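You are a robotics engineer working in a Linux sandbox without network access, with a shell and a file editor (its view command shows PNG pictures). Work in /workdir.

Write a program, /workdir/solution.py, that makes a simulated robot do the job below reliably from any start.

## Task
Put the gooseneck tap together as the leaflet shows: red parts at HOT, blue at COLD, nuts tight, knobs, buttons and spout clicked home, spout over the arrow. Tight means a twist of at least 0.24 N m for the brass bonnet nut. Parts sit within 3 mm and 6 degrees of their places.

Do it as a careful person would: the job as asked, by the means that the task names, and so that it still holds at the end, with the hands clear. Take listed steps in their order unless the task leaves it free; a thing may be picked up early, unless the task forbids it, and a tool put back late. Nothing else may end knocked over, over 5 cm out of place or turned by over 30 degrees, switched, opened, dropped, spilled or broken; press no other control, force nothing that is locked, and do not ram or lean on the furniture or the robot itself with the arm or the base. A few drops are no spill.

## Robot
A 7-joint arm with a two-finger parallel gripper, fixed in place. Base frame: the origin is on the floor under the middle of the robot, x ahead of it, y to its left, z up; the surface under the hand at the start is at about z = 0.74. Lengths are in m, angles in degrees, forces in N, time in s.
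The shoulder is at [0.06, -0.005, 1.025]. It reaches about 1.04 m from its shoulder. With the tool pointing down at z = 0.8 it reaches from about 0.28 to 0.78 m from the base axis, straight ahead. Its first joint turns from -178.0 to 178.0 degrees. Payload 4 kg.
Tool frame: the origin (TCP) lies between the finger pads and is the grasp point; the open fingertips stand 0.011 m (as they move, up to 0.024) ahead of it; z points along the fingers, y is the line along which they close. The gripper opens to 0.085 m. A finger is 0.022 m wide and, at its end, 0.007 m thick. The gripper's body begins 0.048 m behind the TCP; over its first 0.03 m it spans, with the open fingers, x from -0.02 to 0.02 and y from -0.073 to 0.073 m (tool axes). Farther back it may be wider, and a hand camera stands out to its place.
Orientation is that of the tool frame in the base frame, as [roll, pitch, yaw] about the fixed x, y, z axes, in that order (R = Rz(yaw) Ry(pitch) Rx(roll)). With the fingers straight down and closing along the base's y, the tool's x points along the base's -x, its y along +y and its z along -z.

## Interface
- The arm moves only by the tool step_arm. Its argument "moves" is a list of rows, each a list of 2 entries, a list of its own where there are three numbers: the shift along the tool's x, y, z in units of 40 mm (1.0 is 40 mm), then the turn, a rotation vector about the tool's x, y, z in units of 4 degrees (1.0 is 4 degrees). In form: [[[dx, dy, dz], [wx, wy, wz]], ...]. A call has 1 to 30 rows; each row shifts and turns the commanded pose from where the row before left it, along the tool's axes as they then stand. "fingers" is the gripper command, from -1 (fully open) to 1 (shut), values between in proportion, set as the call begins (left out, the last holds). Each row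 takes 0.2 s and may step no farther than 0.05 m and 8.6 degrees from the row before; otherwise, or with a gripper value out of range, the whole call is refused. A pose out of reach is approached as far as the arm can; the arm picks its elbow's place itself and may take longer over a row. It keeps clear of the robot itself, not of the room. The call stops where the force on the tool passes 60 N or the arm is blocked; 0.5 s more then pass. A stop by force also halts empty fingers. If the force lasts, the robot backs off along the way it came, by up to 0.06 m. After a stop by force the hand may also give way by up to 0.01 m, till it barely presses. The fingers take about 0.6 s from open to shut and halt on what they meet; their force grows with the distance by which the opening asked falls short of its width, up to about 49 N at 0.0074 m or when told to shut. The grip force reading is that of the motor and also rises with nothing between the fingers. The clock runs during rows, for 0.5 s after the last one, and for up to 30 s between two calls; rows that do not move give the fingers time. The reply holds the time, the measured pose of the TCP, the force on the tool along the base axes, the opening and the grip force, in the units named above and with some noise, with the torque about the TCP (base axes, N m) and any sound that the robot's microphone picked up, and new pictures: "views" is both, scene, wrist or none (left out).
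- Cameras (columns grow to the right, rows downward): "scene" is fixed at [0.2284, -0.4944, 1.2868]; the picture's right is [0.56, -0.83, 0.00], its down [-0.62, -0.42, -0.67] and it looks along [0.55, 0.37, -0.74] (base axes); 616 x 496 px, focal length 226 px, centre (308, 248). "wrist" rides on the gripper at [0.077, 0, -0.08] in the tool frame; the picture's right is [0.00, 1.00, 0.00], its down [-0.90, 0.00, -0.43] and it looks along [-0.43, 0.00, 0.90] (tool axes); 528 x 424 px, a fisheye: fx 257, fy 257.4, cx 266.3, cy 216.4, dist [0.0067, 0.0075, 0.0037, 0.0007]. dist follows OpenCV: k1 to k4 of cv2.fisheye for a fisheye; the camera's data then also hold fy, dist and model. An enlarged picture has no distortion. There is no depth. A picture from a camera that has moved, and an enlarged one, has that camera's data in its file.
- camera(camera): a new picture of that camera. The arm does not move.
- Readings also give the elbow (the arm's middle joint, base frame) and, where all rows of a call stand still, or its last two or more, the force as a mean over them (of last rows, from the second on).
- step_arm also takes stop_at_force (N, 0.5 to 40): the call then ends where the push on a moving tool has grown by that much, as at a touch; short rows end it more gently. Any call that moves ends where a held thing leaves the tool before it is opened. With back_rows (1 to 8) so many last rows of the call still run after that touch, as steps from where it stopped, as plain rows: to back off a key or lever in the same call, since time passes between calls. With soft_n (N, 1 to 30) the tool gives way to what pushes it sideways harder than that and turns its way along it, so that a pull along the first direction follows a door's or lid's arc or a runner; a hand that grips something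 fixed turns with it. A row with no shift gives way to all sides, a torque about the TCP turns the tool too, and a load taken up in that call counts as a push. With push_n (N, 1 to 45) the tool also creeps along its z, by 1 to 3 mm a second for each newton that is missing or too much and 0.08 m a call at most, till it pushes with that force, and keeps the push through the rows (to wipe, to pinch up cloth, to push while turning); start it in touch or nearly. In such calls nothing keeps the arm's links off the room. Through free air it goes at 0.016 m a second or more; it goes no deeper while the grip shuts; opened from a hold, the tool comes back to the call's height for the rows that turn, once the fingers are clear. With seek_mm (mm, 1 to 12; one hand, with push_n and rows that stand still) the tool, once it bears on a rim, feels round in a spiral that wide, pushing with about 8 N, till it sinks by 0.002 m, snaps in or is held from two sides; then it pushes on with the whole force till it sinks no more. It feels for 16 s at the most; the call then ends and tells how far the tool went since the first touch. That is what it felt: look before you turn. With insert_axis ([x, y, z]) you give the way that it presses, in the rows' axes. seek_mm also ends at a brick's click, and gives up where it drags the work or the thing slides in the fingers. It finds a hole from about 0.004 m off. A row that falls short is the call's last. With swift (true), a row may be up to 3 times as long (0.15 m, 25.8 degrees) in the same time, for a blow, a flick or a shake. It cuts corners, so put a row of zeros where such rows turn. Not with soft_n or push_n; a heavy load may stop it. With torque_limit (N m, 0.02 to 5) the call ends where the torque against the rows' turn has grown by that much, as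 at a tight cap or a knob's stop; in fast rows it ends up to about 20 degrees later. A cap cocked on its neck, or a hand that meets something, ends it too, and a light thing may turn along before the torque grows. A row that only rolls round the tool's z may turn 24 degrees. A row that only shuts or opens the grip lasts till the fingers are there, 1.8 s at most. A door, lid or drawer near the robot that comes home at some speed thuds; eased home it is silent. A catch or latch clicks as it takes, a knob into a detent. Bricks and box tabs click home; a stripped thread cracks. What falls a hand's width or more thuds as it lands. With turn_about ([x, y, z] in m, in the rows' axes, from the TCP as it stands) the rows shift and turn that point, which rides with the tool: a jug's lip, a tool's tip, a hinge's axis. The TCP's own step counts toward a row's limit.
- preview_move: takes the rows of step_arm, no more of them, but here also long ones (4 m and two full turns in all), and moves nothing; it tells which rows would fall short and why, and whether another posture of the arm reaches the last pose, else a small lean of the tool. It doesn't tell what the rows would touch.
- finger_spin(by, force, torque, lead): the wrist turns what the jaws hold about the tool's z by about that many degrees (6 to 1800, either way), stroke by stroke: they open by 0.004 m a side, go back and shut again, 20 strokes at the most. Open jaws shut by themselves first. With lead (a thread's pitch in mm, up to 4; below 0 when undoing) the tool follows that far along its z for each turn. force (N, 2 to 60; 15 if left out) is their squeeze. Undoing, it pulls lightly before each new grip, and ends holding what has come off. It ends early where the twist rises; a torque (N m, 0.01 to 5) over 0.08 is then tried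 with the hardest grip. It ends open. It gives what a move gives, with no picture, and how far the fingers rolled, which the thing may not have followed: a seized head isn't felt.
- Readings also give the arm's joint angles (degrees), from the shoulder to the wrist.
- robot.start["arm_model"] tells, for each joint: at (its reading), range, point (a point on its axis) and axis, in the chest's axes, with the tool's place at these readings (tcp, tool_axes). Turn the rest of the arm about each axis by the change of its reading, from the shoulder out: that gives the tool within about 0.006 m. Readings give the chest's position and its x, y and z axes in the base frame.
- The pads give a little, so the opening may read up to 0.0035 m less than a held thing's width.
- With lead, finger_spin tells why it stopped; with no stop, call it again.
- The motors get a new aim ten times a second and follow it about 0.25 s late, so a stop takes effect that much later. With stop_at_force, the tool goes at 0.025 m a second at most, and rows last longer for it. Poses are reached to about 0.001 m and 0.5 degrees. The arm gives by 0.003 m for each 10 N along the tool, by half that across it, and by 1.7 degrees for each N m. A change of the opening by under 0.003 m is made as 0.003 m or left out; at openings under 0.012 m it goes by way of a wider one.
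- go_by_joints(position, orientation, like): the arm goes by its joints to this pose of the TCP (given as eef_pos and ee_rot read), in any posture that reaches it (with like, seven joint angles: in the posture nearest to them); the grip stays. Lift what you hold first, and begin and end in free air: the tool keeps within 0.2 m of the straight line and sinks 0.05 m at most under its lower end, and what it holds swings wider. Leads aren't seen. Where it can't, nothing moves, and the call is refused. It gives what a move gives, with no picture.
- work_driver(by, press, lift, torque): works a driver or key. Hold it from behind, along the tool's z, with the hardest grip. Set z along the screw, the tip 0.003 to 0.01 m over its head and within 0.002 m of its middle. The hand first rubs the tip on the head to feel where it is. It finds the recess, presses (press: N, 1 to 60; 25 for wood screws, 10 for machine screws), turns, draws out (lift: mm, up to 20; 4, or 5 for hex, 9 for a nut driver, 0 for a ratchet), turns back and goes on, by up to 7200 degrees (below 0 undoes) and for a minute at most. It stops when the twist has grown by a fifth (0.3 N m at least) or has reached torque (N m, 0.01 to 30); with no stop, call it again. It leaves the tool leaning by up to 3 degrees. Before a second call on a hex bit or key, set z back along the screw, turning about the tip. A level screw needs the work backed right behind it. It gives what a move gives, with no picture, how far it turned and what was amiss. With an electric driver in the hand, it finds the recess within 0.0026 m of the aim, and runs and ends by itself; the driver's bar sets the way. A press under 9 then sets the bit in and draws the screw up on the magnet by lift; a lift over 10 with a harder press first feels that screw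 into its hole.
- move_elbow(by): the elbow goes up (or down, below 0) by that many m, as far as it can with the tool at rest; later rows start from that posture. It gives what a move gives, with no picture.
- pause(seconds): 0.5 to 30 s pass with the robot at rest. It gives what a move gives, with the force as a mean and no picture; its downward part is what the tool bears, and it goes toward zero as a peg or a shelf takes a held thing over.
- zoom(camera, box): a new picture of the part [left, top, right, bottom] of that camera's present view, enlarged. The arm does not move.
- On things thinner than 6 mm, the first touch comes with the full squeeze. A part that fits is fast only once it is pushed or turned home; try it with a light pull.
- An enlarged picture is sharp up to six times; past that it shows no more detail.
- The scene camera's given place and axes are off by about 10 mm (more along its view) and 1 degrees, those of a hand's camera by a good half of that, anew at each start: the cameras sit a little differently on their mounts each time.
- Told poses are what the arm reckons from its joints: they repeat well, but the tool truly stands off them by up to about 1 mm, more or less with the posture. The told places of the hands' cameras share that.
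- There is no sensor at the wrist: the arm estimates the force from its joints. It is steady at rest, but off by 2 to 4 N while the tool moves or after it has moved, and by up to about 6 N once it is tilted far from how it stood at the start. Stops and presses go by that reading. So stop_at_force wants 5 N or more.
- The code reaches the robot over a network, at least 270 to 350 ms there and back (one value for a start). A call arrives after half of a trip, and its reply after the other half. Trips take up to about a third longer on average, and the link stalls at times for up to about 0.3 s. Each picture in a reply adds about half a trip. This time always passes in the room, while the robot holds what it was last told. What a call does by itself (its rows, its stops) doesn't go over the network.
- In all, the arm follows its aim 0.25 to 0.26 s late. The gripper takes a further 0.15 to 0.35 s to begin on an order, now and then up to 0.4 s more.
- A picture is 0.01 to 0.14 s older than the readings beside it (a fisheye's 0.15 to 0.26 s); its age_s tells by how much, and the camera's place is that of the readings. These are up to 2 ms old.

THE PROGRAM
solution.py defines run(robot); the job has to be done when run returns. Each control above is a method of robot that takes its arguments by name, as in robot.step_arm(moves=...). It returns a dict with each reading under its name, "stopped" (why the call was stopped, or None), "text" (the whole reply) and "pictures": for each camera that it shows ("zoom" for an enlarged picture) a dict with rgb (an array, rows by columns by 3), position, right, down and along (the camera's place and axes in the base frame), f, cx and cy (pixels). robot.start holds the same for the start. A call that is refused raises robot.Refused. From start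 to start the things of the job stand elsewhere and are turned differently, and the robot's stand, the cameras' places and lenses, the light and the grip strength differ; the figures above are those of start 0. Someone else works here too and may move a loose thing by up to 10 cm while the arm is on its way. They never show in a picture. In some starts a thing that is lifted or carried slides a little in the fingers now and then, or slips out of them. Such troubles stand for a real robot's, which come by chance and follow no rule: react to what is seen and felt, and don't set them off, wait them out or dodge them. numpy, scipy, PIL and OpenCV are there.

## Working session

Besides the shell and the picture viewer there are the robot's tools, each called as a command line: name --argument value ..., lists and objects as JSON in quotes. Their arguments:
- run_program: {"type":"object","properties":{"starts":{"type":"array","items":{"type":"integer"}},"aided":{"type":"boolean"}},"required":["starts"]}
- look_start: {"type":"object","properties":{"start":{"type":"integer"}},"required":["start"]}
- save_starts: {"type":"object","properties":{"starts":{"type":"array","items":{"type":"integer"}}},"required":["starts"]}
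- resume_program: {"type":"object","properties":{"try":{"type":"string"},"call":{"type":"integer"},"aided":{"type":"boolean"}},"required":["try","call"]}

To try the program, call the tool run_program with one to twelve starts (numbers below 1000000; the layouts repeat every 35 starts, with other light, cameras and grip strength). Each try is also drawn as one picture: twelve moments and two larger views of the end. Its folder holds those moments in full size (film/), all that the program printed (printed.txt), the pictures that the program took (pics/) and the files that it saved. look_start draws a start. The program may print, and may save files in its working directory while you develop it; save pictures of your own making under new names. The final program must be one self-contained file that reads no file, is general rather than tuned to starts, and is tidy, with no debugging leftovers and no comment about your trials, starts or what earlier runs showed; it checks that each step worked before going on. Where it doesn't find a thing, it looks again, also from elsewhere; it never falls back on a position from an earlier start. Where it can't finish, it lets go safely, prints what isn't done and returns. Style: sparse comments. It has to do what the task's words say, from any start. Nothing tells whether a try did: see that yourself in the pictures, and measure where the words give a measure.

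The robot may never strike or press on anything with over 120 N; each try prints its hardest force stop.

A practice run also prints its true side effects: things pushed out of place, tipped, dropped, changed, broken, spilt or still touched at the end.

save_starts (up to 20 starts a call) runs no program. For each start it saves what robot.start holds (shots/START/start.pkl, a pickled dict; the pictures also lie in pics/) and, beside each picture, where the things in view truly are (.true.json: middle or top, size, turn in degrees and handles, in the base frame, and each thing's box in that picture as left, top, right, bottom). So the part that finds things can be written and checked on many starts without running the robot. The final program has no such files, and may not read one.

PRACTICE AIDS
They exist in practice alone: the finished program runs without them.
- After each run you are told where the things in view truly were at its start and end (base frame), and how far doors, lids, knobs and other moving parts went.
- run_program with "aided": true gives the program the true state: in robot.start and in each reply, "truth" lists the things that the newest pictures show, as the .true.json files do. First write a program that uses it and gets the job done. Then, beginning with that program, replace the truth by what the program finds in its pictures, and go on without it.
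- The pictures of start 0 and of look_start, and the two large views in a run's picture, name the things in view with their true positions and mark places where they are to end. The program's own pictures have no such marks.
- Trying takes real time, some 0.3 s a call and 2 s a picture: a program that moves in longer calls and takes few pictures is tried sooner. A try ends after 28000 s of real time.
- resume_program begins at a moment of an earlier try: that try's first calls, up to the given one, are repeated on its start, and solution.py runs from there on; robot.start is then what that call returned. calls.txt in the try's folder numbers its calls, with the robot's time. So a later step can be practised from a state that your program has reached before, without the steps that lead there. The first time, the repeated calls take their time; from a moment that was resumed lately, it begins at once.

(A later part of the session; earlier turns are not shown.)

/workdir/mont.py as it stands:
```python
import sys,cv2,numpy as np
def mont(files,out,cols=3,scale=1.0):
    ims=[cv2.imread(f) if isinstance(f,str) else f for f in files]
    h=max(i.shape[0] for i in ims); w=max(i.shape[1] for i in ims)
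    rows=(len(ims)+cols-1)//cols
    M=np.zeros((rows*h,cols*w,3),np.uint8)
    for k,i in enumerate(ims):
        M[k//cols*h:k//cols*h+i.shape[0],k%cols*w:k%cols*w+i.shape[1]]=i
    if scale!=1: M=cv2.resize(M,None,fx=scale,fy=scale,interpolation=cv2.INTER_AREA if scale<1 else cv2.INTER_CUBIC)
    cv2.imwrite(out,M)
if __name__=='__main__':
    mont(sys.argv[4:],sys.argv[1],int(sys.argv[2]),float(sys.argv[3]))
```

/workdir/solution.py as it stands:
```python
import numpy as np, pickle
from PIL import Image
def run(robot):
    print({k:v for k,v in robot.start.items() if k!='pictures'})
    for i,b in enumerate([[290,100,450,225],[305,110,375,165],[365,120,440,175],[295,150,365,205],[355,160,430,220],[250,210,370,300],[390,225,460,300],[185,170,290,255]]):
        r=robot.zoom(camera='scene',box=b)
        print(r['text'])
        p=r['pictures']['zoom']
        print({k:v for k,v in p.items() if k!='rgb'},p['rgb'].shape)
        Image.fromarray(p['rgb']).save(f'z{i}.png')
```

View /workdir/tmp/a.png

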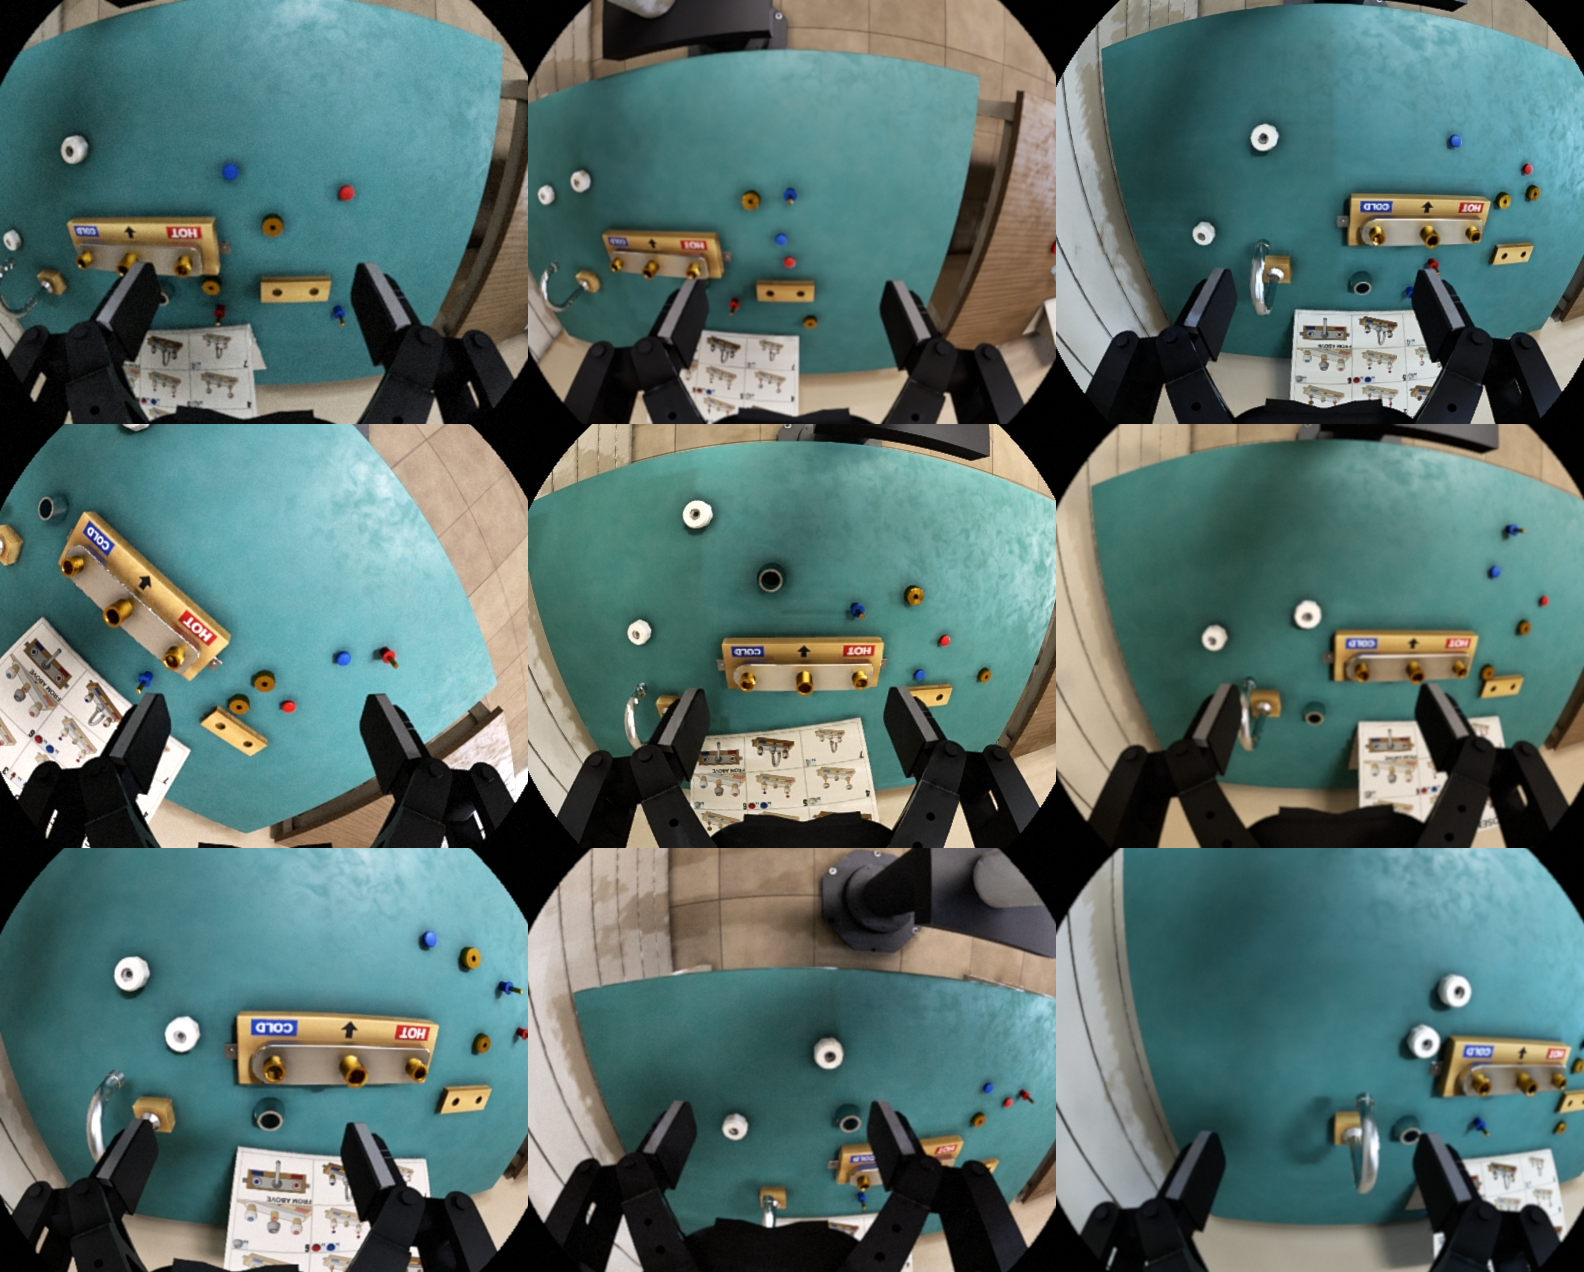

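View /workdir/tmp/b.png

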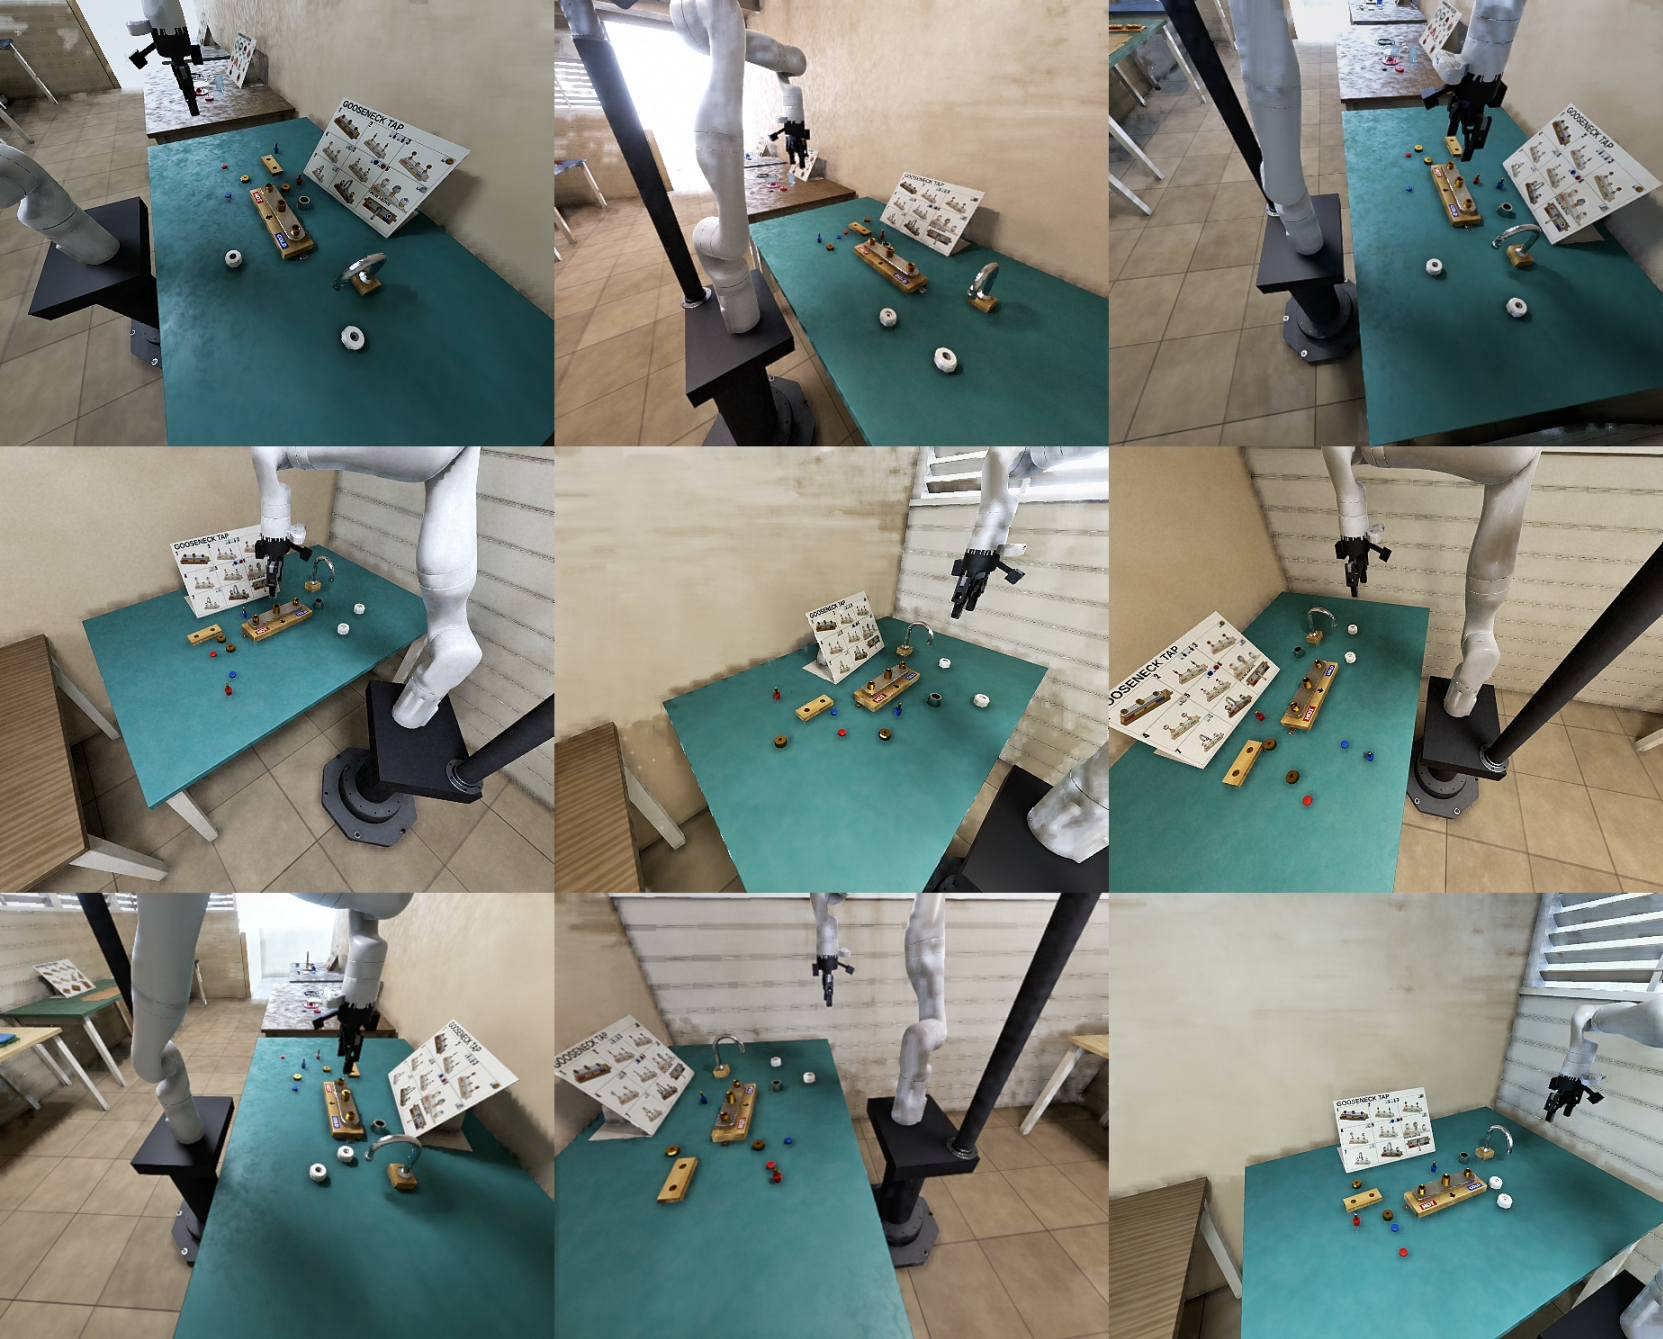

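```bash
cd /workdir; cat > tab.py <<'E'
import pickle,json,numpy as np
np.set_printoptions(precision=3,suppress=True,linewidth=200)
for s in range(20):
    d=pickle.load(open(f'shots/{s}/start.pkl','rb'))
    T={}
    for c in('scene','wrist'):
        for t in json.load(open(f'shots/{s}/pics/000_{c}.true.json'))['things']:
            T[(t['name'],tuple(t['centre']))]=t
    w=d['pictures']['wrist'];sc=d['pictures']['scene']
    print(s,d['eef_pos'],d['ee_rot'],'sh',d['chest position'],d['chest axes'][0],d['joint angles'])
    print('   scene',sc['position'],sc['along'],sc['f'],sc['rgb'].shape,'wrist',w['f'],w['cx'],w['cy'],w['rgb'].shape)
    print('   ',' | '.join(f"{n.split()[0][:2]}{n.split()[-1][:4]} {c[0]:.2f},{c[1]:.2f}"+(f" y{t['yaw']} s{t['size']} {t['foot_top_z']}" if 'goose' in n else '') for (n,c),t in T.items()))
print(d.keys(),w.keys())
E
python3 tab.py; python3 mont.py tmp/a.png 4 0.8 shots/{10,11,12,13,14,15,16,17,18,19}/pics/000_wrist.png
```

```text
0 [0.45, -0.0948, 1.0986] [180.0, -0.1, -180.0] sh [0.0, 0.0001, 1.025] [1.0, 0.0004, 0.0] [-0.4, 12.1, 17.4, 83.4, -3.5, 85.1, -162.3]
   scene [ 0.228 -0.494  1.287] [ 0.553  0.374 -0.744] 226.4 (496, 616, 3) wrist 257.0 266.3 216.4 (424, 528, 3)
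    recart 0.47,0.11 | blcart 0.82,0.07 | chcoll 0.74,-0.24 | brnut 0.57,0.18 | brnut 0.61,0.08 | whknob 0.59,-0.48 | whknob 0.43,-0.61 | rebutt 0.55,0.06 | blbutt 0.51,-0.01 | gospou 0.67,-0.55 y-90.0 s[0.036, 0.139, 0.181] [0.743, 0.927]
1 [0.4413, 0.1297, 1.0509] [-180.0, 0.0, -179.9] sh [0.0001, 0.0, 1.0248] [1.0, 0.0004, 0.0] [-24.2, 24.2, -62.9, 88.9, 21.7, 80.2, 139.7]
   scene [ 0.404 -0.491  1.286] [ 0.263  0.565 -0.782] 215.3 (496, 616, 3) wrist 257.0 266.3 216.4 (424, 528, 3)
    recart 0.76,0.04 | blcart 0.77,0.29 | chcoll 0.71,-0.08 | brnut 0.56,0.14 | brnut 0.69,0.03 | whknob 0.41,-0.19 | whknob 0.60,-0.50 | rebutt 0.51,0.26 | blbutt 0.47,0.08 | gospou 0.67,-0.40 y-90.0 s[0.036, 0.139, 0.181] [0.743, 0.927]
2 [0.3788, 0.2609, 1.1208] [179.9, -0.1, 179.9] sh [-0.0, 0.0, 1.0248] [1.0, 0.0, 0.0] [37.3, 13.5, -2.4, 77.2, 0.5, 89.3, 140.3]
   scene [ 0.057 -0.489  1.291] [ 0.488  0.75  -0.447] 230.6 (496, 616, 3) wrist 257.0 266.3 216.4 (424, 528, 3)
    recart 0.74,0.12 | blcart 0.46,0.25 | chcoll 0.68,0.04 | brnut 0.81,0.30 | brnut 0.47,0.18 | whknob 0.42,-0.23 | whknob 0.45,-0.39 | rebutt 0.62,0.25 | blbutt 0.56,0.23 | gospou 0.67,-0.35 y-90.0 s[0.036, 0.139, 0.181] [0.743, 0.927]
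3 [0.4575, -0.0477, 1.1205] [179.9, 0.1, -180.0] sh [0.0001, -0.0, 1.0248] [1.0, 0.0004, 0.0] [13.8, 12.0, 27.2, 80.3, -5.5, 89.0, -167.1]
   scene [ 0.222 -0.491  1.446] [ 0.099  0.616 -0.782] 275.2 (496, 616, 3) wrist 257.0 266.3 216.4 (424, 528, 3)
    recart 0.71,0.20 | blcart 0.80,0.16 | chcoll 0.76,0.04 | brnut 0.53,0.44 | brnut 0.56,0.35 | whknob 0.44,-0.15 | whknob 0.63,-0.30 | rebutt 0.48,0.41 | blbutt 0.44,0.20 | gospou 0.67,-0.15 y-90.0 s[0.036, 0.139, 0.181] [0.743, 0.927]
4 [0.5077, -0.1945, 1.032] [180.0, 0.1, 180.0] sh [0.0001, -0.0001, 1.025] [1.0, -0.0002, 0.0] [0.8, 28.2, 40.5, 77.4, -18.2, 80.8, -140.9]
   scene [0.402 0.49  1.447] [ 0.113 -0.646 -0.755] 289.8 (496, 616, 3) wrist 257.0 266.3 216.4 (424, 528, 3)
    recart 0.63,0.01 | blcart 0.68,-0.41 | chcoll 0.37,-0.54 | brnut 0.73,-0.24 | brnut 0.68,-0.20 | whknob 0.26,-0.37 | whknob 0.19,-0.53 | rebutt 0.74,-0.15 | blbutt 0.64,-0.07 | gospou 0.36,-0.65 y-135.0 s[0.036, 0.139, 0.181] [0.743, 0.927]
5 [0.4272, -0.1696, 1.0979] [180.0, 0.0, -180.0] sh [-0.0001, 0.0001, 1.025] [1.0, 0.0004, 0.0] [-0.3, 13.2, 32.3, 83.5, -7.0, 85.4, -147.5]
   scene [0.229 0.491 1.29 ] [ 0.616 -0.57  -0.544] 255.3 (496, 616, 3) wrist 257.0 266.3 216.4 (424, 528, 3)
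    recart 0.84,0.21 | blcart 0.49,-0.06 | chcoll 0.44,-0.20 | brnut 0.65,0.31 | brnut 0.46,0.06 | whknob 0.32,-0.33 | whknob 0.53,-0.48 | rebutt 0.56,0.15 | blbutt 0.64,0.11 | gospou 0.67,-0.45 y-90.0 s[0.036, 0.139, 0.181] [0.743, 0.927]
6 [0.4324, -0.1233, 1.1108] [-180.0, 0.0, -180.0] sh [0.0, 0.0, 1.0249] [1.0, 0.0, 0.0] [7.7, 11.3, 33.2, 83.4, -6.1, 87.2, -154.7]
   scene [0.222 0.49  1.447] [ 0.139 -0.657 -0.741] 252.3 (496, 616, 3) wrist 257.0 266.3 216.4 (424, 528, 3)
    recart 0.73,0.19 | blcart 0.32,0.25 | chcoll 0.75,-0.14 | brnut 0.54,0.35 | brnut 0.65,0.27 | whknob 0.51,-0.15 | whknob 0.56,-0.34 | rebutt 0.47,0.40 | blbutt 0.42,0.22 | gospou 0.67,-0.25 y-90.0 s[0.036, 0.139, 0.181] [0.743, 0.927]
7 [0.5428, 0.0279, 1.0161] [-180.0, 0.0, -179.9] sh [-0.0001, -0.0001, 1.0249] [1.0, 0.0004, 0.0] [-26.6, 34.3, -52.6, 78.2, 27.0, 80.4, 154.6]
   scene [ 0.399 -0.489  1.288] [-0.04   0.743 -0.669] 239.3 (496, 616, 3) wrist 257.0 266.3 216.4 (424, 528, 3)
    recart 0.55,0.56 | blcart 0.47,0.46 | chcoll 0.71,0.05 | brnut 0.44,0.36 | brnut 0.58,0.44 | whknob 0.58,-0.08 | whknob 0.49,-0.15 | rebutt 0.36,0.56 | blbutt 0.42,0.27 | gospou 0.67,-0.15 y-90.0 s[0.036, 0.139, 0.181] [0.743, 0.927] | leleaf 0.93,0.18
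8 [0.2918, -0.3551, 1.0479] [179.9, -0.1, -179.9] sh [0.0001, 0.0001, 1.0247] [1.0, 0.0004, 0.0] [-56.8, 16.3, 0.3, 86.7, 0.0, 77.0, -122.8]
   scene [0.399 0.638 1.289] [-0.096 -0.78  -0.619] 271.6 (496, 616, 3) wrist 257.0 266.3 216.4 (424, 528, 3)
    recart 0.49,0.22 | blcart 0.79,-0.17 | chcoll 0.52,-0.24 | brnut 0.81,0.08 | brnut 0.56,0.09 | whknob 0.38,-0.29 | whknob 0.53,-0.46 | rebutt 0.51,0.17 | blbutt 0.47,0.08 | gospou 0.72,-0.40 y-90.0 s[0.036, 0.139, 0.181] [0.743, 0.927]
9 [0.5034, -0.2038, 1.0383] [180.0, -0.1, 179.9] sh [-0.0, -0.0001, 1.0248] [1.0, 0.0004, 0.0] [-0.4, 28.2, 40.7, 76.4, -18.1, 82.0, -139.9]
   scene [0.062 0.644 1.451] [ 0.799 -0.37  -0.473] 285.3 (496, 616, 3) wrist 257.0 266.3 216.4 (424, 528, 3)
    recart 0.62,0.49 | blcart 0.73,0.12 | chcoll 0.73,-0.04 | brnut 0.79,0.43 | brnut 0.60,0.39 | whknob 0.47,-0.01 | whknob 0.56,-0.05 | rebutt 0.46,0.40 | blbutt 0.55,0.39 | gospou 0.67,-0.15 y-90.0 s[0.036, 0.139, 0.181] [0.743, 0.927]
10 [0.4553, -0.2957, 1.0599] [-180.0, 0.1, -180.0] sh [0.0002, 0.0001, 1.0246] [1.0, 0.0004, 0.0] [-19.8, 26.6, 29.0, 71.8, -12.6, 84.6, -132.7]
   scene [0.225 0.638 1.291] [ 0.346 -0.805 -0.482] 311.2 (496, 616, 3) wrist 257.0 266.3 216.4 (424, 528, 3)
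    recart 0.56,0.31 | blcart 0.69,-0.05 | chcoll 0.63,-0.58 | brnut 0.52,0.13 | brnut 0.62,0.04 | whknob 0.47,-0.35 | whknob 0.50,-0.49 | rebutt 0.58,0.12 | blbutt 0.44,0.01 | gospou 0.67,-0.45 y-90.0 s[0.036, 0.139, 0.181] [0.743, 0.927]
11 [0.456, -0.1085, 1.0629] [-180.0, 0.0, -179.9] sh [0.0001, 0.0001, 1.0248] [1.0, 0.0004, 0.0] [8.9, 14.9, 32.2, 87.9, -8.0, 79.5, -156.0]
   scene [0.057 0.642 1.447] [ 0.436 -0.522 -0.733] 270.2 (496, 616, 3) wrist 257.0 266.3 216.4 (424, 528, 3)
    recart 0.68,0.42 | blcart 0.51,0.03 | chcoll 0.48,-0.10 | brnut 0.58,0.24 | brnut 0.64,0.23 | whknob 0.34,-0.16 | whknob 0.48,-0.47 | rebutt 0.42,0.31 | blbutt 0.48,0.13 | gospou 0.67,-0.35 y-90.0 s[0.036, 0.139, 0.181] [0.743, 0.927]
12 [0.4187, 0.1907, 1.0233] [-180.0, 0.1, -179.7] sh [0.0001, 0.0001, 1.0248] [1.0, 0.0004, 0.0] [-0.9, 18.9, -38.9, 92.6, 12.4, 72.8, 140.0]
   scene [ 0.227 -0.495  1.446] [ 0.47   0.361 -0.806] 290.4 (496, 616, 3) wrist 257.0 266.3 216.4 (424, 528, 3)
    recart 0.74,-0.04 | blcart 0.50,-0.05 | chcoll 0.43,-0.18 | brnut 0.63,0.14 | brnut 0.53,0.07 | whknob 0.42,-0.41 | whknob 0.41,-0.50 | rebutt 0.34,0.03 | blbutt 0.42,-0.11 | gospou 0.67,-0.50 y-90.0 s[0.036, 0.139, 0.181] [0.743, 0.927]
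13 [0.4668, 0.0442, 1.0424] [-180.0, 0.0, -179.9] sh [0.0, 0.0001, 1.0248] [1.0, 0.0004, 0.0] [-34.9, 24.9, -60.8, 88.9, 22.0, 79.1, 152.3]
   scene [ 0.229 -0.494  1.288] [ 0.609  0.428 -0.668] 291.1 (496, 616, 3) wrist 257.0 266.3 216.4 (424, 528, 3)
    recart 0.60,0.17 | blcart 0.72,0.09 | chcoll 0.45,-0.39 | brnut 0.62,0.28 | brnut 0.48,0.06 | whknob 0.63,-0.32 | whknob 0.61,-0.51 | rebutt 0.41,0.18 | blbutt 0.53,0.14 | gospou 0.67,-0.40 y-90.0 s[0.036, 0.139, 0.181] [0.743, 0.927]
14 [0.4427, 0.1243, 1.0242] [180.0, 0.0, 180.0] sh [0.0, 0.0001, 1.0249] [1.0, 0.0004, 0.0] [-24.3, 25.2, -61.7, 92.6, 22.8, 75.9, 139.3]
   scene [ 0.225 -0.64   1.288] [ 0.324  0.686 -0.651] 253.2 (496, 616, 3) wrist 257.0 266.3 216.4 (424, 528, 3)
    recart 0.47,-0.06 | blcart 0.85,0.01 | chcoll 0.76,-0.07 | brnut 0.56,0.23 | brnut 0.63,0.12 | whknob 0.38,-0.20 | whknob 0.43,-0.30 | rebutt 0.63,0.29 | blbutt 0.57,0.17 | gospou 0.72,-0.40 y-90.0 s[0.036, 0.139, 0.181] [0.743, 0.927]
15 [0.4006, -0.2256, 1.0918] [-180.0, 0.0, -179.9] sh [-0.0, -0.0, 1.0249] [1.0, 0.0004, 0.0] [-9.0, 14.0, 32.7, 83.8, -7.5, 84.5, -138.3]
   scene [0.221 0.49  1.447] [ 0.086 -0.654 -0.752] 274.8 (496, 616, 3) wrist 257.0 266.3 216.4 (424, 528, 3)
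    recart 0.35,0.27 | blcart 0.46,0.12 | chcoll 0.76,-0.11 | brnut 0.58,0.32 | brnut 0.58,0.26 | whknob 0.37,-0.16 | whknob 0.45,-0.13 | rebutt 0.52,0.31 | blbutt 0.54,0.15 | gospou 0.67,-0.35 y-90.0 s[0.036, 0.139, 0.181] [0.743, 0.927]
16 [0.437, -0.143, 1.0922] [-179.9, 0.1, -180.0] sh [-0.0, 0.0001, 1.025] [1.0, 0.0004, 0.0] [-1.8, 12.6, 24.8, 84.5, -5.2, 83.9, -153.4]
   scene [ 0.228 -0.641  1.289] [ 0.539  0.598 -0.593] 299.6 (496, 616, 3) wrist 257.0 266.3 216.4 (424, 528, 3)
    recart 0.61,0.16 | blcart 0.72,-0.10 | chcoll 0.54,-0.38 | brnut 0.59,0.24 | brnut 0.50,0.02 | whknob 0.44,-0.24 | whknob 0.34,-0.30 | rebutt 0.37,0.14 | blbutt 0.44,0.07 | gospou 0.67,-0.45 y-90.0 s[0.036, 0.139, 0.181] [0.743, 0.927]
17 [0.2276, 0.3859, 1.1081] [179.9, 0.0, -180.0] sh [-0.0001, 0.0001, 1.0248] [1.0, 0.0, 0.0] [69.5, 14.6, 4.4, 78.1, -1.1, 87.3, 114.8]
   scene [0.4   0.496 1.443] [-0.028 -0.274 -0.962] 242.9 (496, 616, 3) wrist 257.0 266.3 216.4 (424, 528, 3)
    recart 0.52,0.14 | blcart 0.83,0.43 | chcoll 0.75,0.14 | brnut 0.51,0.47 | brnut 0.53,0.35 | whknob 0.41,0.07 | whknob 0.44,-0.15 | rebutt 0.38,0.37 | blbutt 0.42,0.26 | gospou 0.67,-0.15 y-90.0 s[0.036, 0.139, 0.181] [0.743, 0.927]
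18 [0.3994, 0.2512, 1.0996] [180.0, 0.0, 180.0] sh [-0.0001, 0.0001, 1.0247] [1.0, 0.0, 0.0] [29.8, 15.3, -9.0, 78.9, 2.4, 86.0, 141.4]
   scene [ 0.06  -0.49   1.292] [ 0.671  0.64  -0.374] 242.4 (496, 616, 3) wrist 257.0 266.3 216.4 (424, 528, 3)
    recart 0.79,-0.07 | blcart 0.58,0.32 | chcoll 0.80,-0.23 | brnut 0.46,0.30 | brnut 0.60,0.15 | whknob 0.47,-0.30 | whknob 0.65,-0.32 | rebutt 0.36,0.09 | blbutt 0.49,0.10 | gospou 0.67,-0.40 y-90.0 s[0.036, 0.139, 0.181] [0.743, 0.927]
19 [0.4594, -0.0053, 1.0291] [-180.0, -0.1, 179.9] sh [-0.0, -0.0, 1.0246] [1.0, 0.0, 0.0] [-45.3, 26.4, -66.0, 92.3, 24.6, 77.6, 156.0]
   scene [ 0.405 -0.639  1.288] [ 0.315  0.705 -0.635] 284.3 (496, 616, 3) wrist 257.0 266.3 216.4 (424, 528, 3)
    recart 0.37,0.56 | blcart 0.40,0.75 | chcoll 0.55,0.20 | brnut 0.36,0.63 | brnut 0.44,0.37 | whknob 0.70,0.15 | whknob 0.67,0.00 | blbutt 0.24,0.49 | gospou 0.86,0.22 y-45.0 s[0.036, 0.139, 0.181] [0.743, 0.927]
dict_keys(['stopped', 'text', 'clock', 'eef_pos', 'ee_rot', 'wrist_force', 'wrist_torque', 'opening', 'gripper_force', 'joint angles', 'elbow', 'chest position', 'chest axes', 'pictures', 'arm_model']) dict_keys(['position', 'right', 'down', 'along', 'f', 'cx', 'cy', 'fy', 'dist', 'model', 'age_s', 'rgb'])
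```

View /workdir/tmp/a.png

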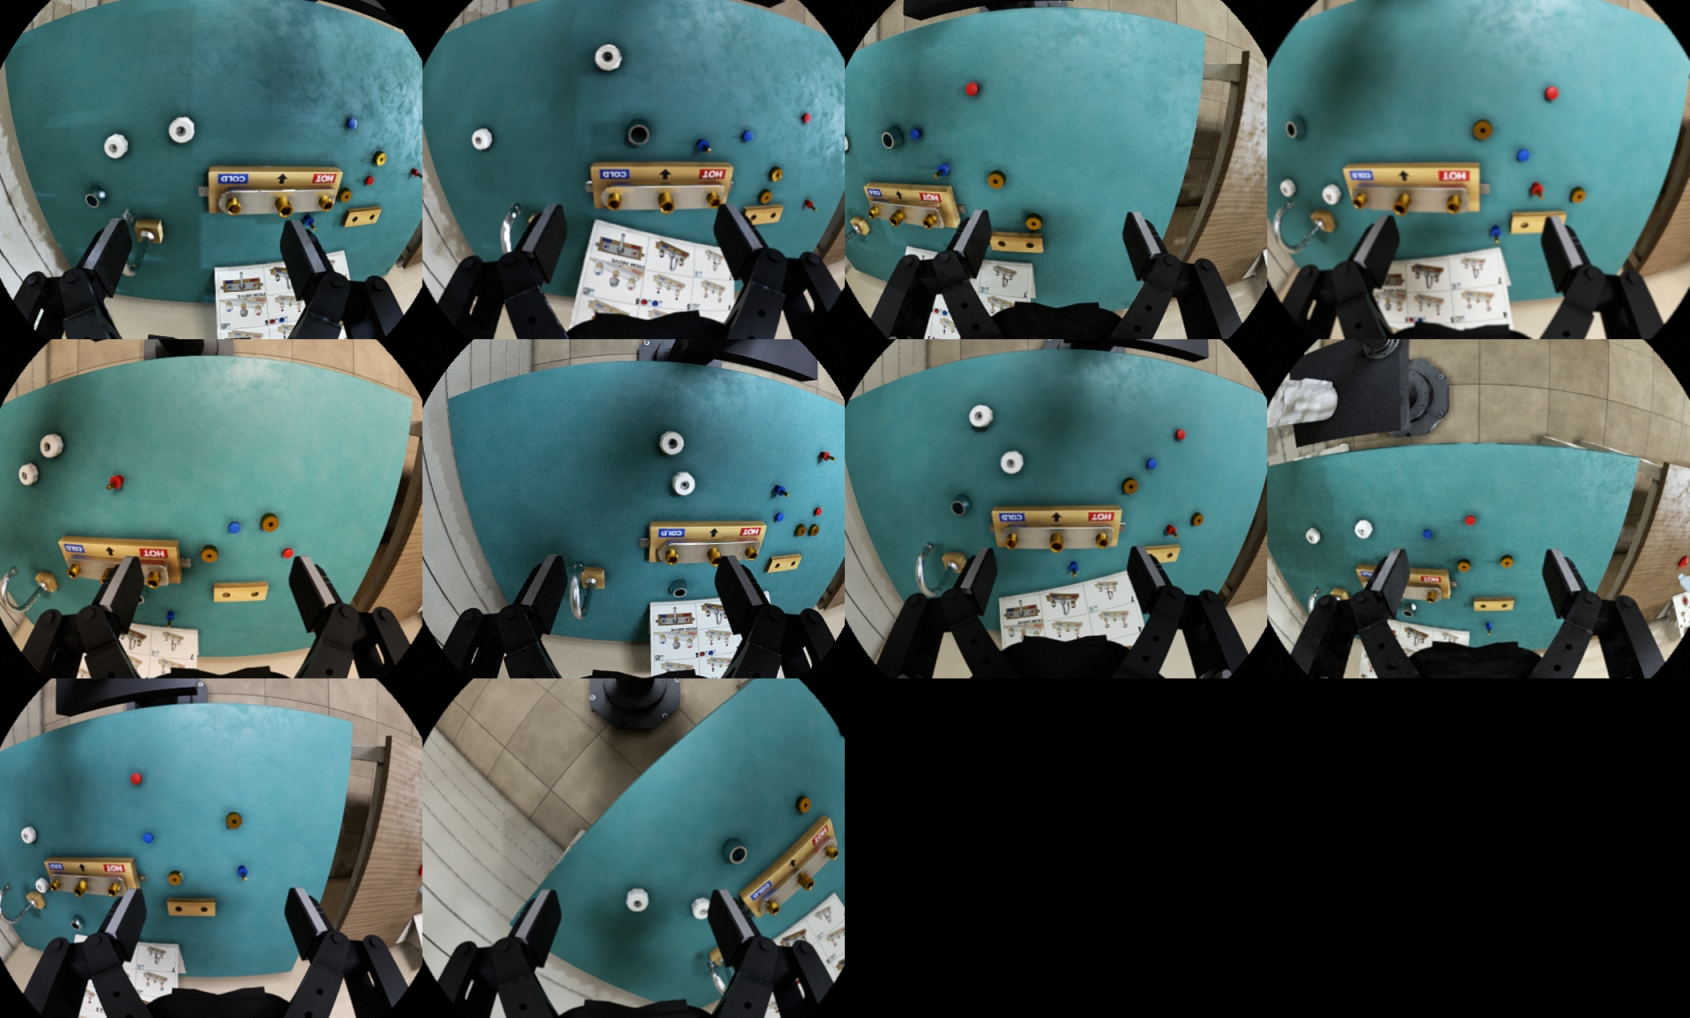

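```bash
cd /workdir; mkdir -p dev; cat > dev/lib0.py <<'E'
import numpy as np, pickle, cv2
from scipy.spatial.transform import Rotation as Rot
np.set_printoptions(precision=4,suppress=True,linewidth=200)
def pose_of(r):
    return np.array(r['eef_pos'],float), Rot.from_euler('xyz',r['ee_rot'],degrees=True).as_matrix()
def Rz(a): return Rot.from_euler('z',a,degrees=True).as_matrix()
def Ry(a): return Rot.from_euler('y',a,degrees=True).as_matrix()
def down(yaw=0,lean=0):
    return Rz(yaw)@Ry(-lean)@np.diag([-1.,1,-1])
def brief(r):
    return ' '.join(f"{k}={r.get(k)}" for k in ('clock','eef_pos','ee_rot','wrist_force','wrist_torque','opening','gripper_force','stopped'))
class Arm:
    def __init__(s,robot):
        s.robot=robot; s.r=robot.start; s.p,s.R=pose_of(s.r); s.n=0; s.truth={}
        s.note(s.r)
    def note(s,r):
        if 'eef_pos' in r: s.r=r
        s.lasttruth=r.get('truth')
        return r
    def rows(s,p,R,step=0.04,turn=8,p0=None,R0=None):
        p0=s.p if p0 is None else p0; R0=s.R if R0 is None else R0
        rv=Rot.from_matrix(R0.T@R).as_rotvec(degrees=True)
        n=max(1,int(np.ceil(max(np.linalg.norm(p-p0)/step,np.linalg.norm(rv)/turn))))
        out=[];Rc=R0
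        for i in range(n):
            out.append([list(Rc.T@(p-p0)/n/0.04),list(rv/n/4)])
            Rc=Rc@Rot.from_rotvec(rv/n,degrees=True).as_matrix()
        return out
    def go(s,p=None,R=None,step=0.04,turn=8,hold=0,tag='',sync=True,**kw):
        if sync: s.p,s.R=pose_of(s.r)
        p=s.p if p is None else np.array(p,float); R=s.R if R is None else R
        rows=s.rows(p,R,step,turn)+[[[0,0,0],[0,0,0]]]*hold
        for i in range(0,len(rows),30):
            r=s.note(s.robot.step_arm(moves=rows[i:i+30],**kw))
            if r['stopped']: break
        s.p,s.R=p,R
        if r['stopped']: s.p,s.R=pose_of(r)
        print(tag,'go',p,'->',brief(r), extra(r))
        return r
    def grip(s,w,rows=1,**kw):
        r=s.note(s.robot.step_arm(moves=[[[0,0,0],[0,0,0]]]*rows,fingers=float(np.clip(1-2*w/0.085,-1,1)),**kw))
        print('grip',w,brief(r),extra(r)); return r
    def zoom(s,P,half,name,cam='wrist',ref=None):
        if cam=='wrist':
            p,R=pose_of(s.r)
            c=dict(position=p+R@[0.077,0,-0.08],right=R@[0,1,0],down=R@[-0.9038,0,-0.4279],along=R@[-0.4279,0,0.9038])
            d=np.array(P)-c['position']; v=np.array([d@c['right'],d@c['down'],d@c['along']])
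            th=np.arctan2(np.hypot(v[0],v[1]),v[2]); k=th*257/np.hypot(v[0],v[1])
            u,w=266.3+k*v[0],216.4+k*v[1]; h=half/np.linalg.norm(d)*257
        else:
            c=s.robot.start['pictures']['scene'] if ref is None else ref
            d=np.array(P)-c['position']; z=d@c['along']
            u,w=c['cx']+c['f']*(d@c['right'])/z,c['cy']+c['f']*(d@c['down'])/z; h=half/z*c['f']
        box=[int(u-h*1.245),int(w-h),int(u+h*1.245),int(w+h)]
        r=s.robot.zoom(camera=cam,box=box)
        pic=r['pictures']['zoom']; s.lasttruth=r.get('truth')
        cv2.imwrite(name+'.png',pic['rgb'][...,::-1])
        pickle.dump(dict(pic=pic,pose=pose_of(s.r),truth=r.get('truth'),box=box),open(name+'.pkl','wb'))
        return pic
KEYS=('clock','eef_pos','ee_rot','wrist_force','wrist_torque','opening','gripper_force','joint angles','elbow','chest position','chest axes')
def extra(r):
    return ' ## '.join(l for l in r['text'].split('\n') if l.split(':')[0] not in KEYS)
E
cat > dev/e1.py <<'E'
def run(robot):
    a=Arm(robot)
    T=robot.start['truth']
    def g(n,i=0): return np.array([t for t in T if t['name']==n][i]['centre'])
    for nm,P in [('cart',g('red cartridge')),('nut',g('brass bonnet nut')),('button',g('red index button')),('knob',g('white tap knob')),('collar',g('chrome spout collar'))]:
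        if nm=='knob': a.go([0.5,-0.2,1.0],down(0))
        yaw=np.degrees(np.arctan2(P[1],P[0]-0.06))
        R=down(yaw)
        if nm=='collar': a.go(a.p+[0,0,0.1]); a.go(P+[0,0,0.15],R)
        a.go(P+[0,0,0.08],R,tag=nm)
        pic=a.zoom(P,0.032,nm+'_a')
        print({k:v for k,v in pic.items() if k!='rgb'})
        R=down(yaw,-25)
        if nm in('cart','knob','nut'):
            a.go(P+[0,0,0.16]-R@[0.077,0,-0.08],R)
            a.zoom(P,0.03,nm+'_b')
        R=down(yaw,35)
        a.go(P-R[:,2]*0.08+[0,0,0.02],R)
        a.zoom(P,0.035,nm+'_c')
        a.go(P+[0,0,0.13],down(yaw))
    a.go([0.6,-0.2,0.95],down(0),views='both')
    a.zoom([0.63,-0.2,0.79],0.13,'body')
    print(robot.preview_move(moves=a.rows(np.array([0.85,0,0.8]),down(0),step=1,turn=100))['text'])
    print(robot.preview_move(moves=a.rows(np.array([0.75,0,0.8]),down(0),step=1,turn=100)))
E
cat dev/lib0.py dev/e1.py > solution.py
```

```text
(no output)
```

run_program --starts '[0]' --aided true

```text
start 0: the program ran to its end; ended at 60 s after 38 calls; force stops 0; side effects: none; picture: runs/003_start0/film.png
truly, at the start (base frame, m): red cartridge middle [0.474, 0.106, 0.766], turned 160.0 degrees; blue cartridge middle [0.816, 0.075, 0.766], turned -67.0 degrees; chrome spout collar middle [0.739, -0.243, 0.756], turned 83.0 degrees; brass bonnet nut middle [0.57, 0.182, 0.748], turned -159.0 degrees; brass bonnet nut middle [0.611, 0.084, 0.748], turned 141.0 degrees; white tap knob middle [0.59, -0.483, 0.755], turned -81.0 degrees; white tap knob middle [0.433, -0.608, 0.755], turned 152.0 degrees; red index button middle [0.546, 0.055, 0.747], turned 90.0 degrees; blue index button middle [0.51, -0.015, 0.747], turned -134.0 degrees; gooseneck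 spout middle [0.667, -0.55, 0.835], turned -90.0 degrees
truly, at the end (base frame, m): red cartridge middle [0.474, 0.106, 0.766], turned 160.0 degrees; blue cartridge middle [0.816, 0.075, 0.766], turned -67.0 degrees; chrome spout collar middle [0.739, -0.243, 0.756], turned 83.0 degrees; brass bonnet nut middle [0.57, 0.182, 0.748], turned -159.0 degrees; brass bonnet nut middle [0.611, 0.084, 0.748], turned 141.0 degrees; white tap knob middle [0.59, -0.483, 0.755], turned -81.0 degrees; white tap knob middle [0.433, -0.608, 0.755], turned 152.0 degrees; red index button middle [0.546, 0.055, 0.747], turned 90.0 degrees; blue index button middle [0.51, -0.015, 0.747], turned -134.0 degrees; gooseneck spout middle [0.667, -0.55, 0.835], turned -90.0 degrees; leaflet middle [0.961, -0.226, 0.873], turned -85.0 degrees
, -340.0]
 go [ 0.739 -0.243  0.886] -> clock=55.2 eef_pos=[0.7372, -0.243, 0.883] ee_rot=[179.9, 1.2, 160.3] wrist_force=[0.0, 0.3, 0.9] wrist_torque=[-0.07, 0.0, 0.07] opening=0.0851 gripper_force=0.1 stopped=None joints allow a turn about the tool's z of: [0.0, -350.0]
 go [ 0.6  -0.2   0.95] -> clock=58.0 eef_pos=[0.6009, -0.2001, 0.9506] ee_rot=[179.9, 0.1, 179.7] wrist_force=[-0.7, 0.0, 1.0] wrist_torque=[-0.15, -0.13, 0.08] opening=0.0851 gripper_force=0.2 stopped=None joints allow a turn about the tool's z of: [50.0, -360.0]
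would fall short: row 1 (row 1: joint 4, 7 at its end (1 is at the shoulder); short by 0.093 m and 0.0 degrees; no clear posture reaches the last pose from here; it does with the tool turned by [0.0, -30.0, 0.0] degrees about the base axes)
{'stopped': None, 'text': 'every row is in reach', 'every row is in reach': '', 'truth': [{'name': 'red cartridge', 'centre': [0.474, 0.106, 0.766], 'size': [0.024, 0.024, 0.052], 'yaw': 160.0, 'tilt': 0, 'foot_top_z': [0.74, 0.792]}, {'name': 'blue cartridge', 'centre': [0.816, 0.075, 0.766], 'size': [0.024, 0.024, 0.052], 'yaw': -67.0, 'tilt': 0, 'foot_top_z': [0.74, 0.792]}, {'name': 'chrome spout collar', 'centre': [0.739, -0.243, 0.756], 'size': [0.05, 0.05, 0.032], 'yaw': 83.0, 'tilt': 0, 'foot_top_z': [0.74, 0.772]}, {'name': 'brass bonnet nut', 'centre': [0.57, 0.182, 0.748], 'size': [0.036, 0.036, 0.017], 'yaw': -159.0, 'tilt': 0, 'foot_top_z': [0.74, 0.757]}, {'name': 'brass bonnet nut', 'centre': [0.611, 0.084, 0.748], 'size': [0.036, 0.036, 0.017], 'yaw': 141.0, 'tilt': 0, 'foot_top_z': [0.74, 0.757]}, {'name': 'white tap knob', 'centre': [0.59, -0.483, 0.755], 'size': [0.046, 0.046, 0.031], 'yaw': -81.0, 'tilt': 0, 'foot_top_z': [0.74, 0.771]}, {'name': 'white tap knob', 'centre': [0.433, -0.608, 0.755], 'size': [0.046, 0.046, 0.031], 'yaw': 152.0, 'tilt': 0, 'foot_top_z': [0.74, 0.771]}, {'name': 'red index button', 'centre': [0.546, 0.055, 0.747], 'size': [0.024, 0.024, 0.015], 'yaw': 90.0, 'tilt': 0, 'foot_top_z': [0.74, 0.755]}, {'name': 'blue index button', 'centre': [0.51, -0.015, 0.747], 'size': [0.024, 0.024, 0.015], 'yaw': -134.0, 'tilt': 0, 'foot_top_z': [0.74, 0.755]}, {'name': 'gooseneck spout', 'centre': [0.667, -0.55, 0.835], 'size': [0.036, 0.139, 0.181], 'yaw': -90.0, 'tilt': 1, 'foot_top_z': [0.743, 0.927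]}, {'name': 'leaflet', 'centre': [0.961, -0.226, 0.873], 'size': [0.42, 0.193, 0.265], 'yaw': -85.0, 'tilt': 0, 'foot_top_z': [0.74, 1.005]}], 'pictures': {}}
```

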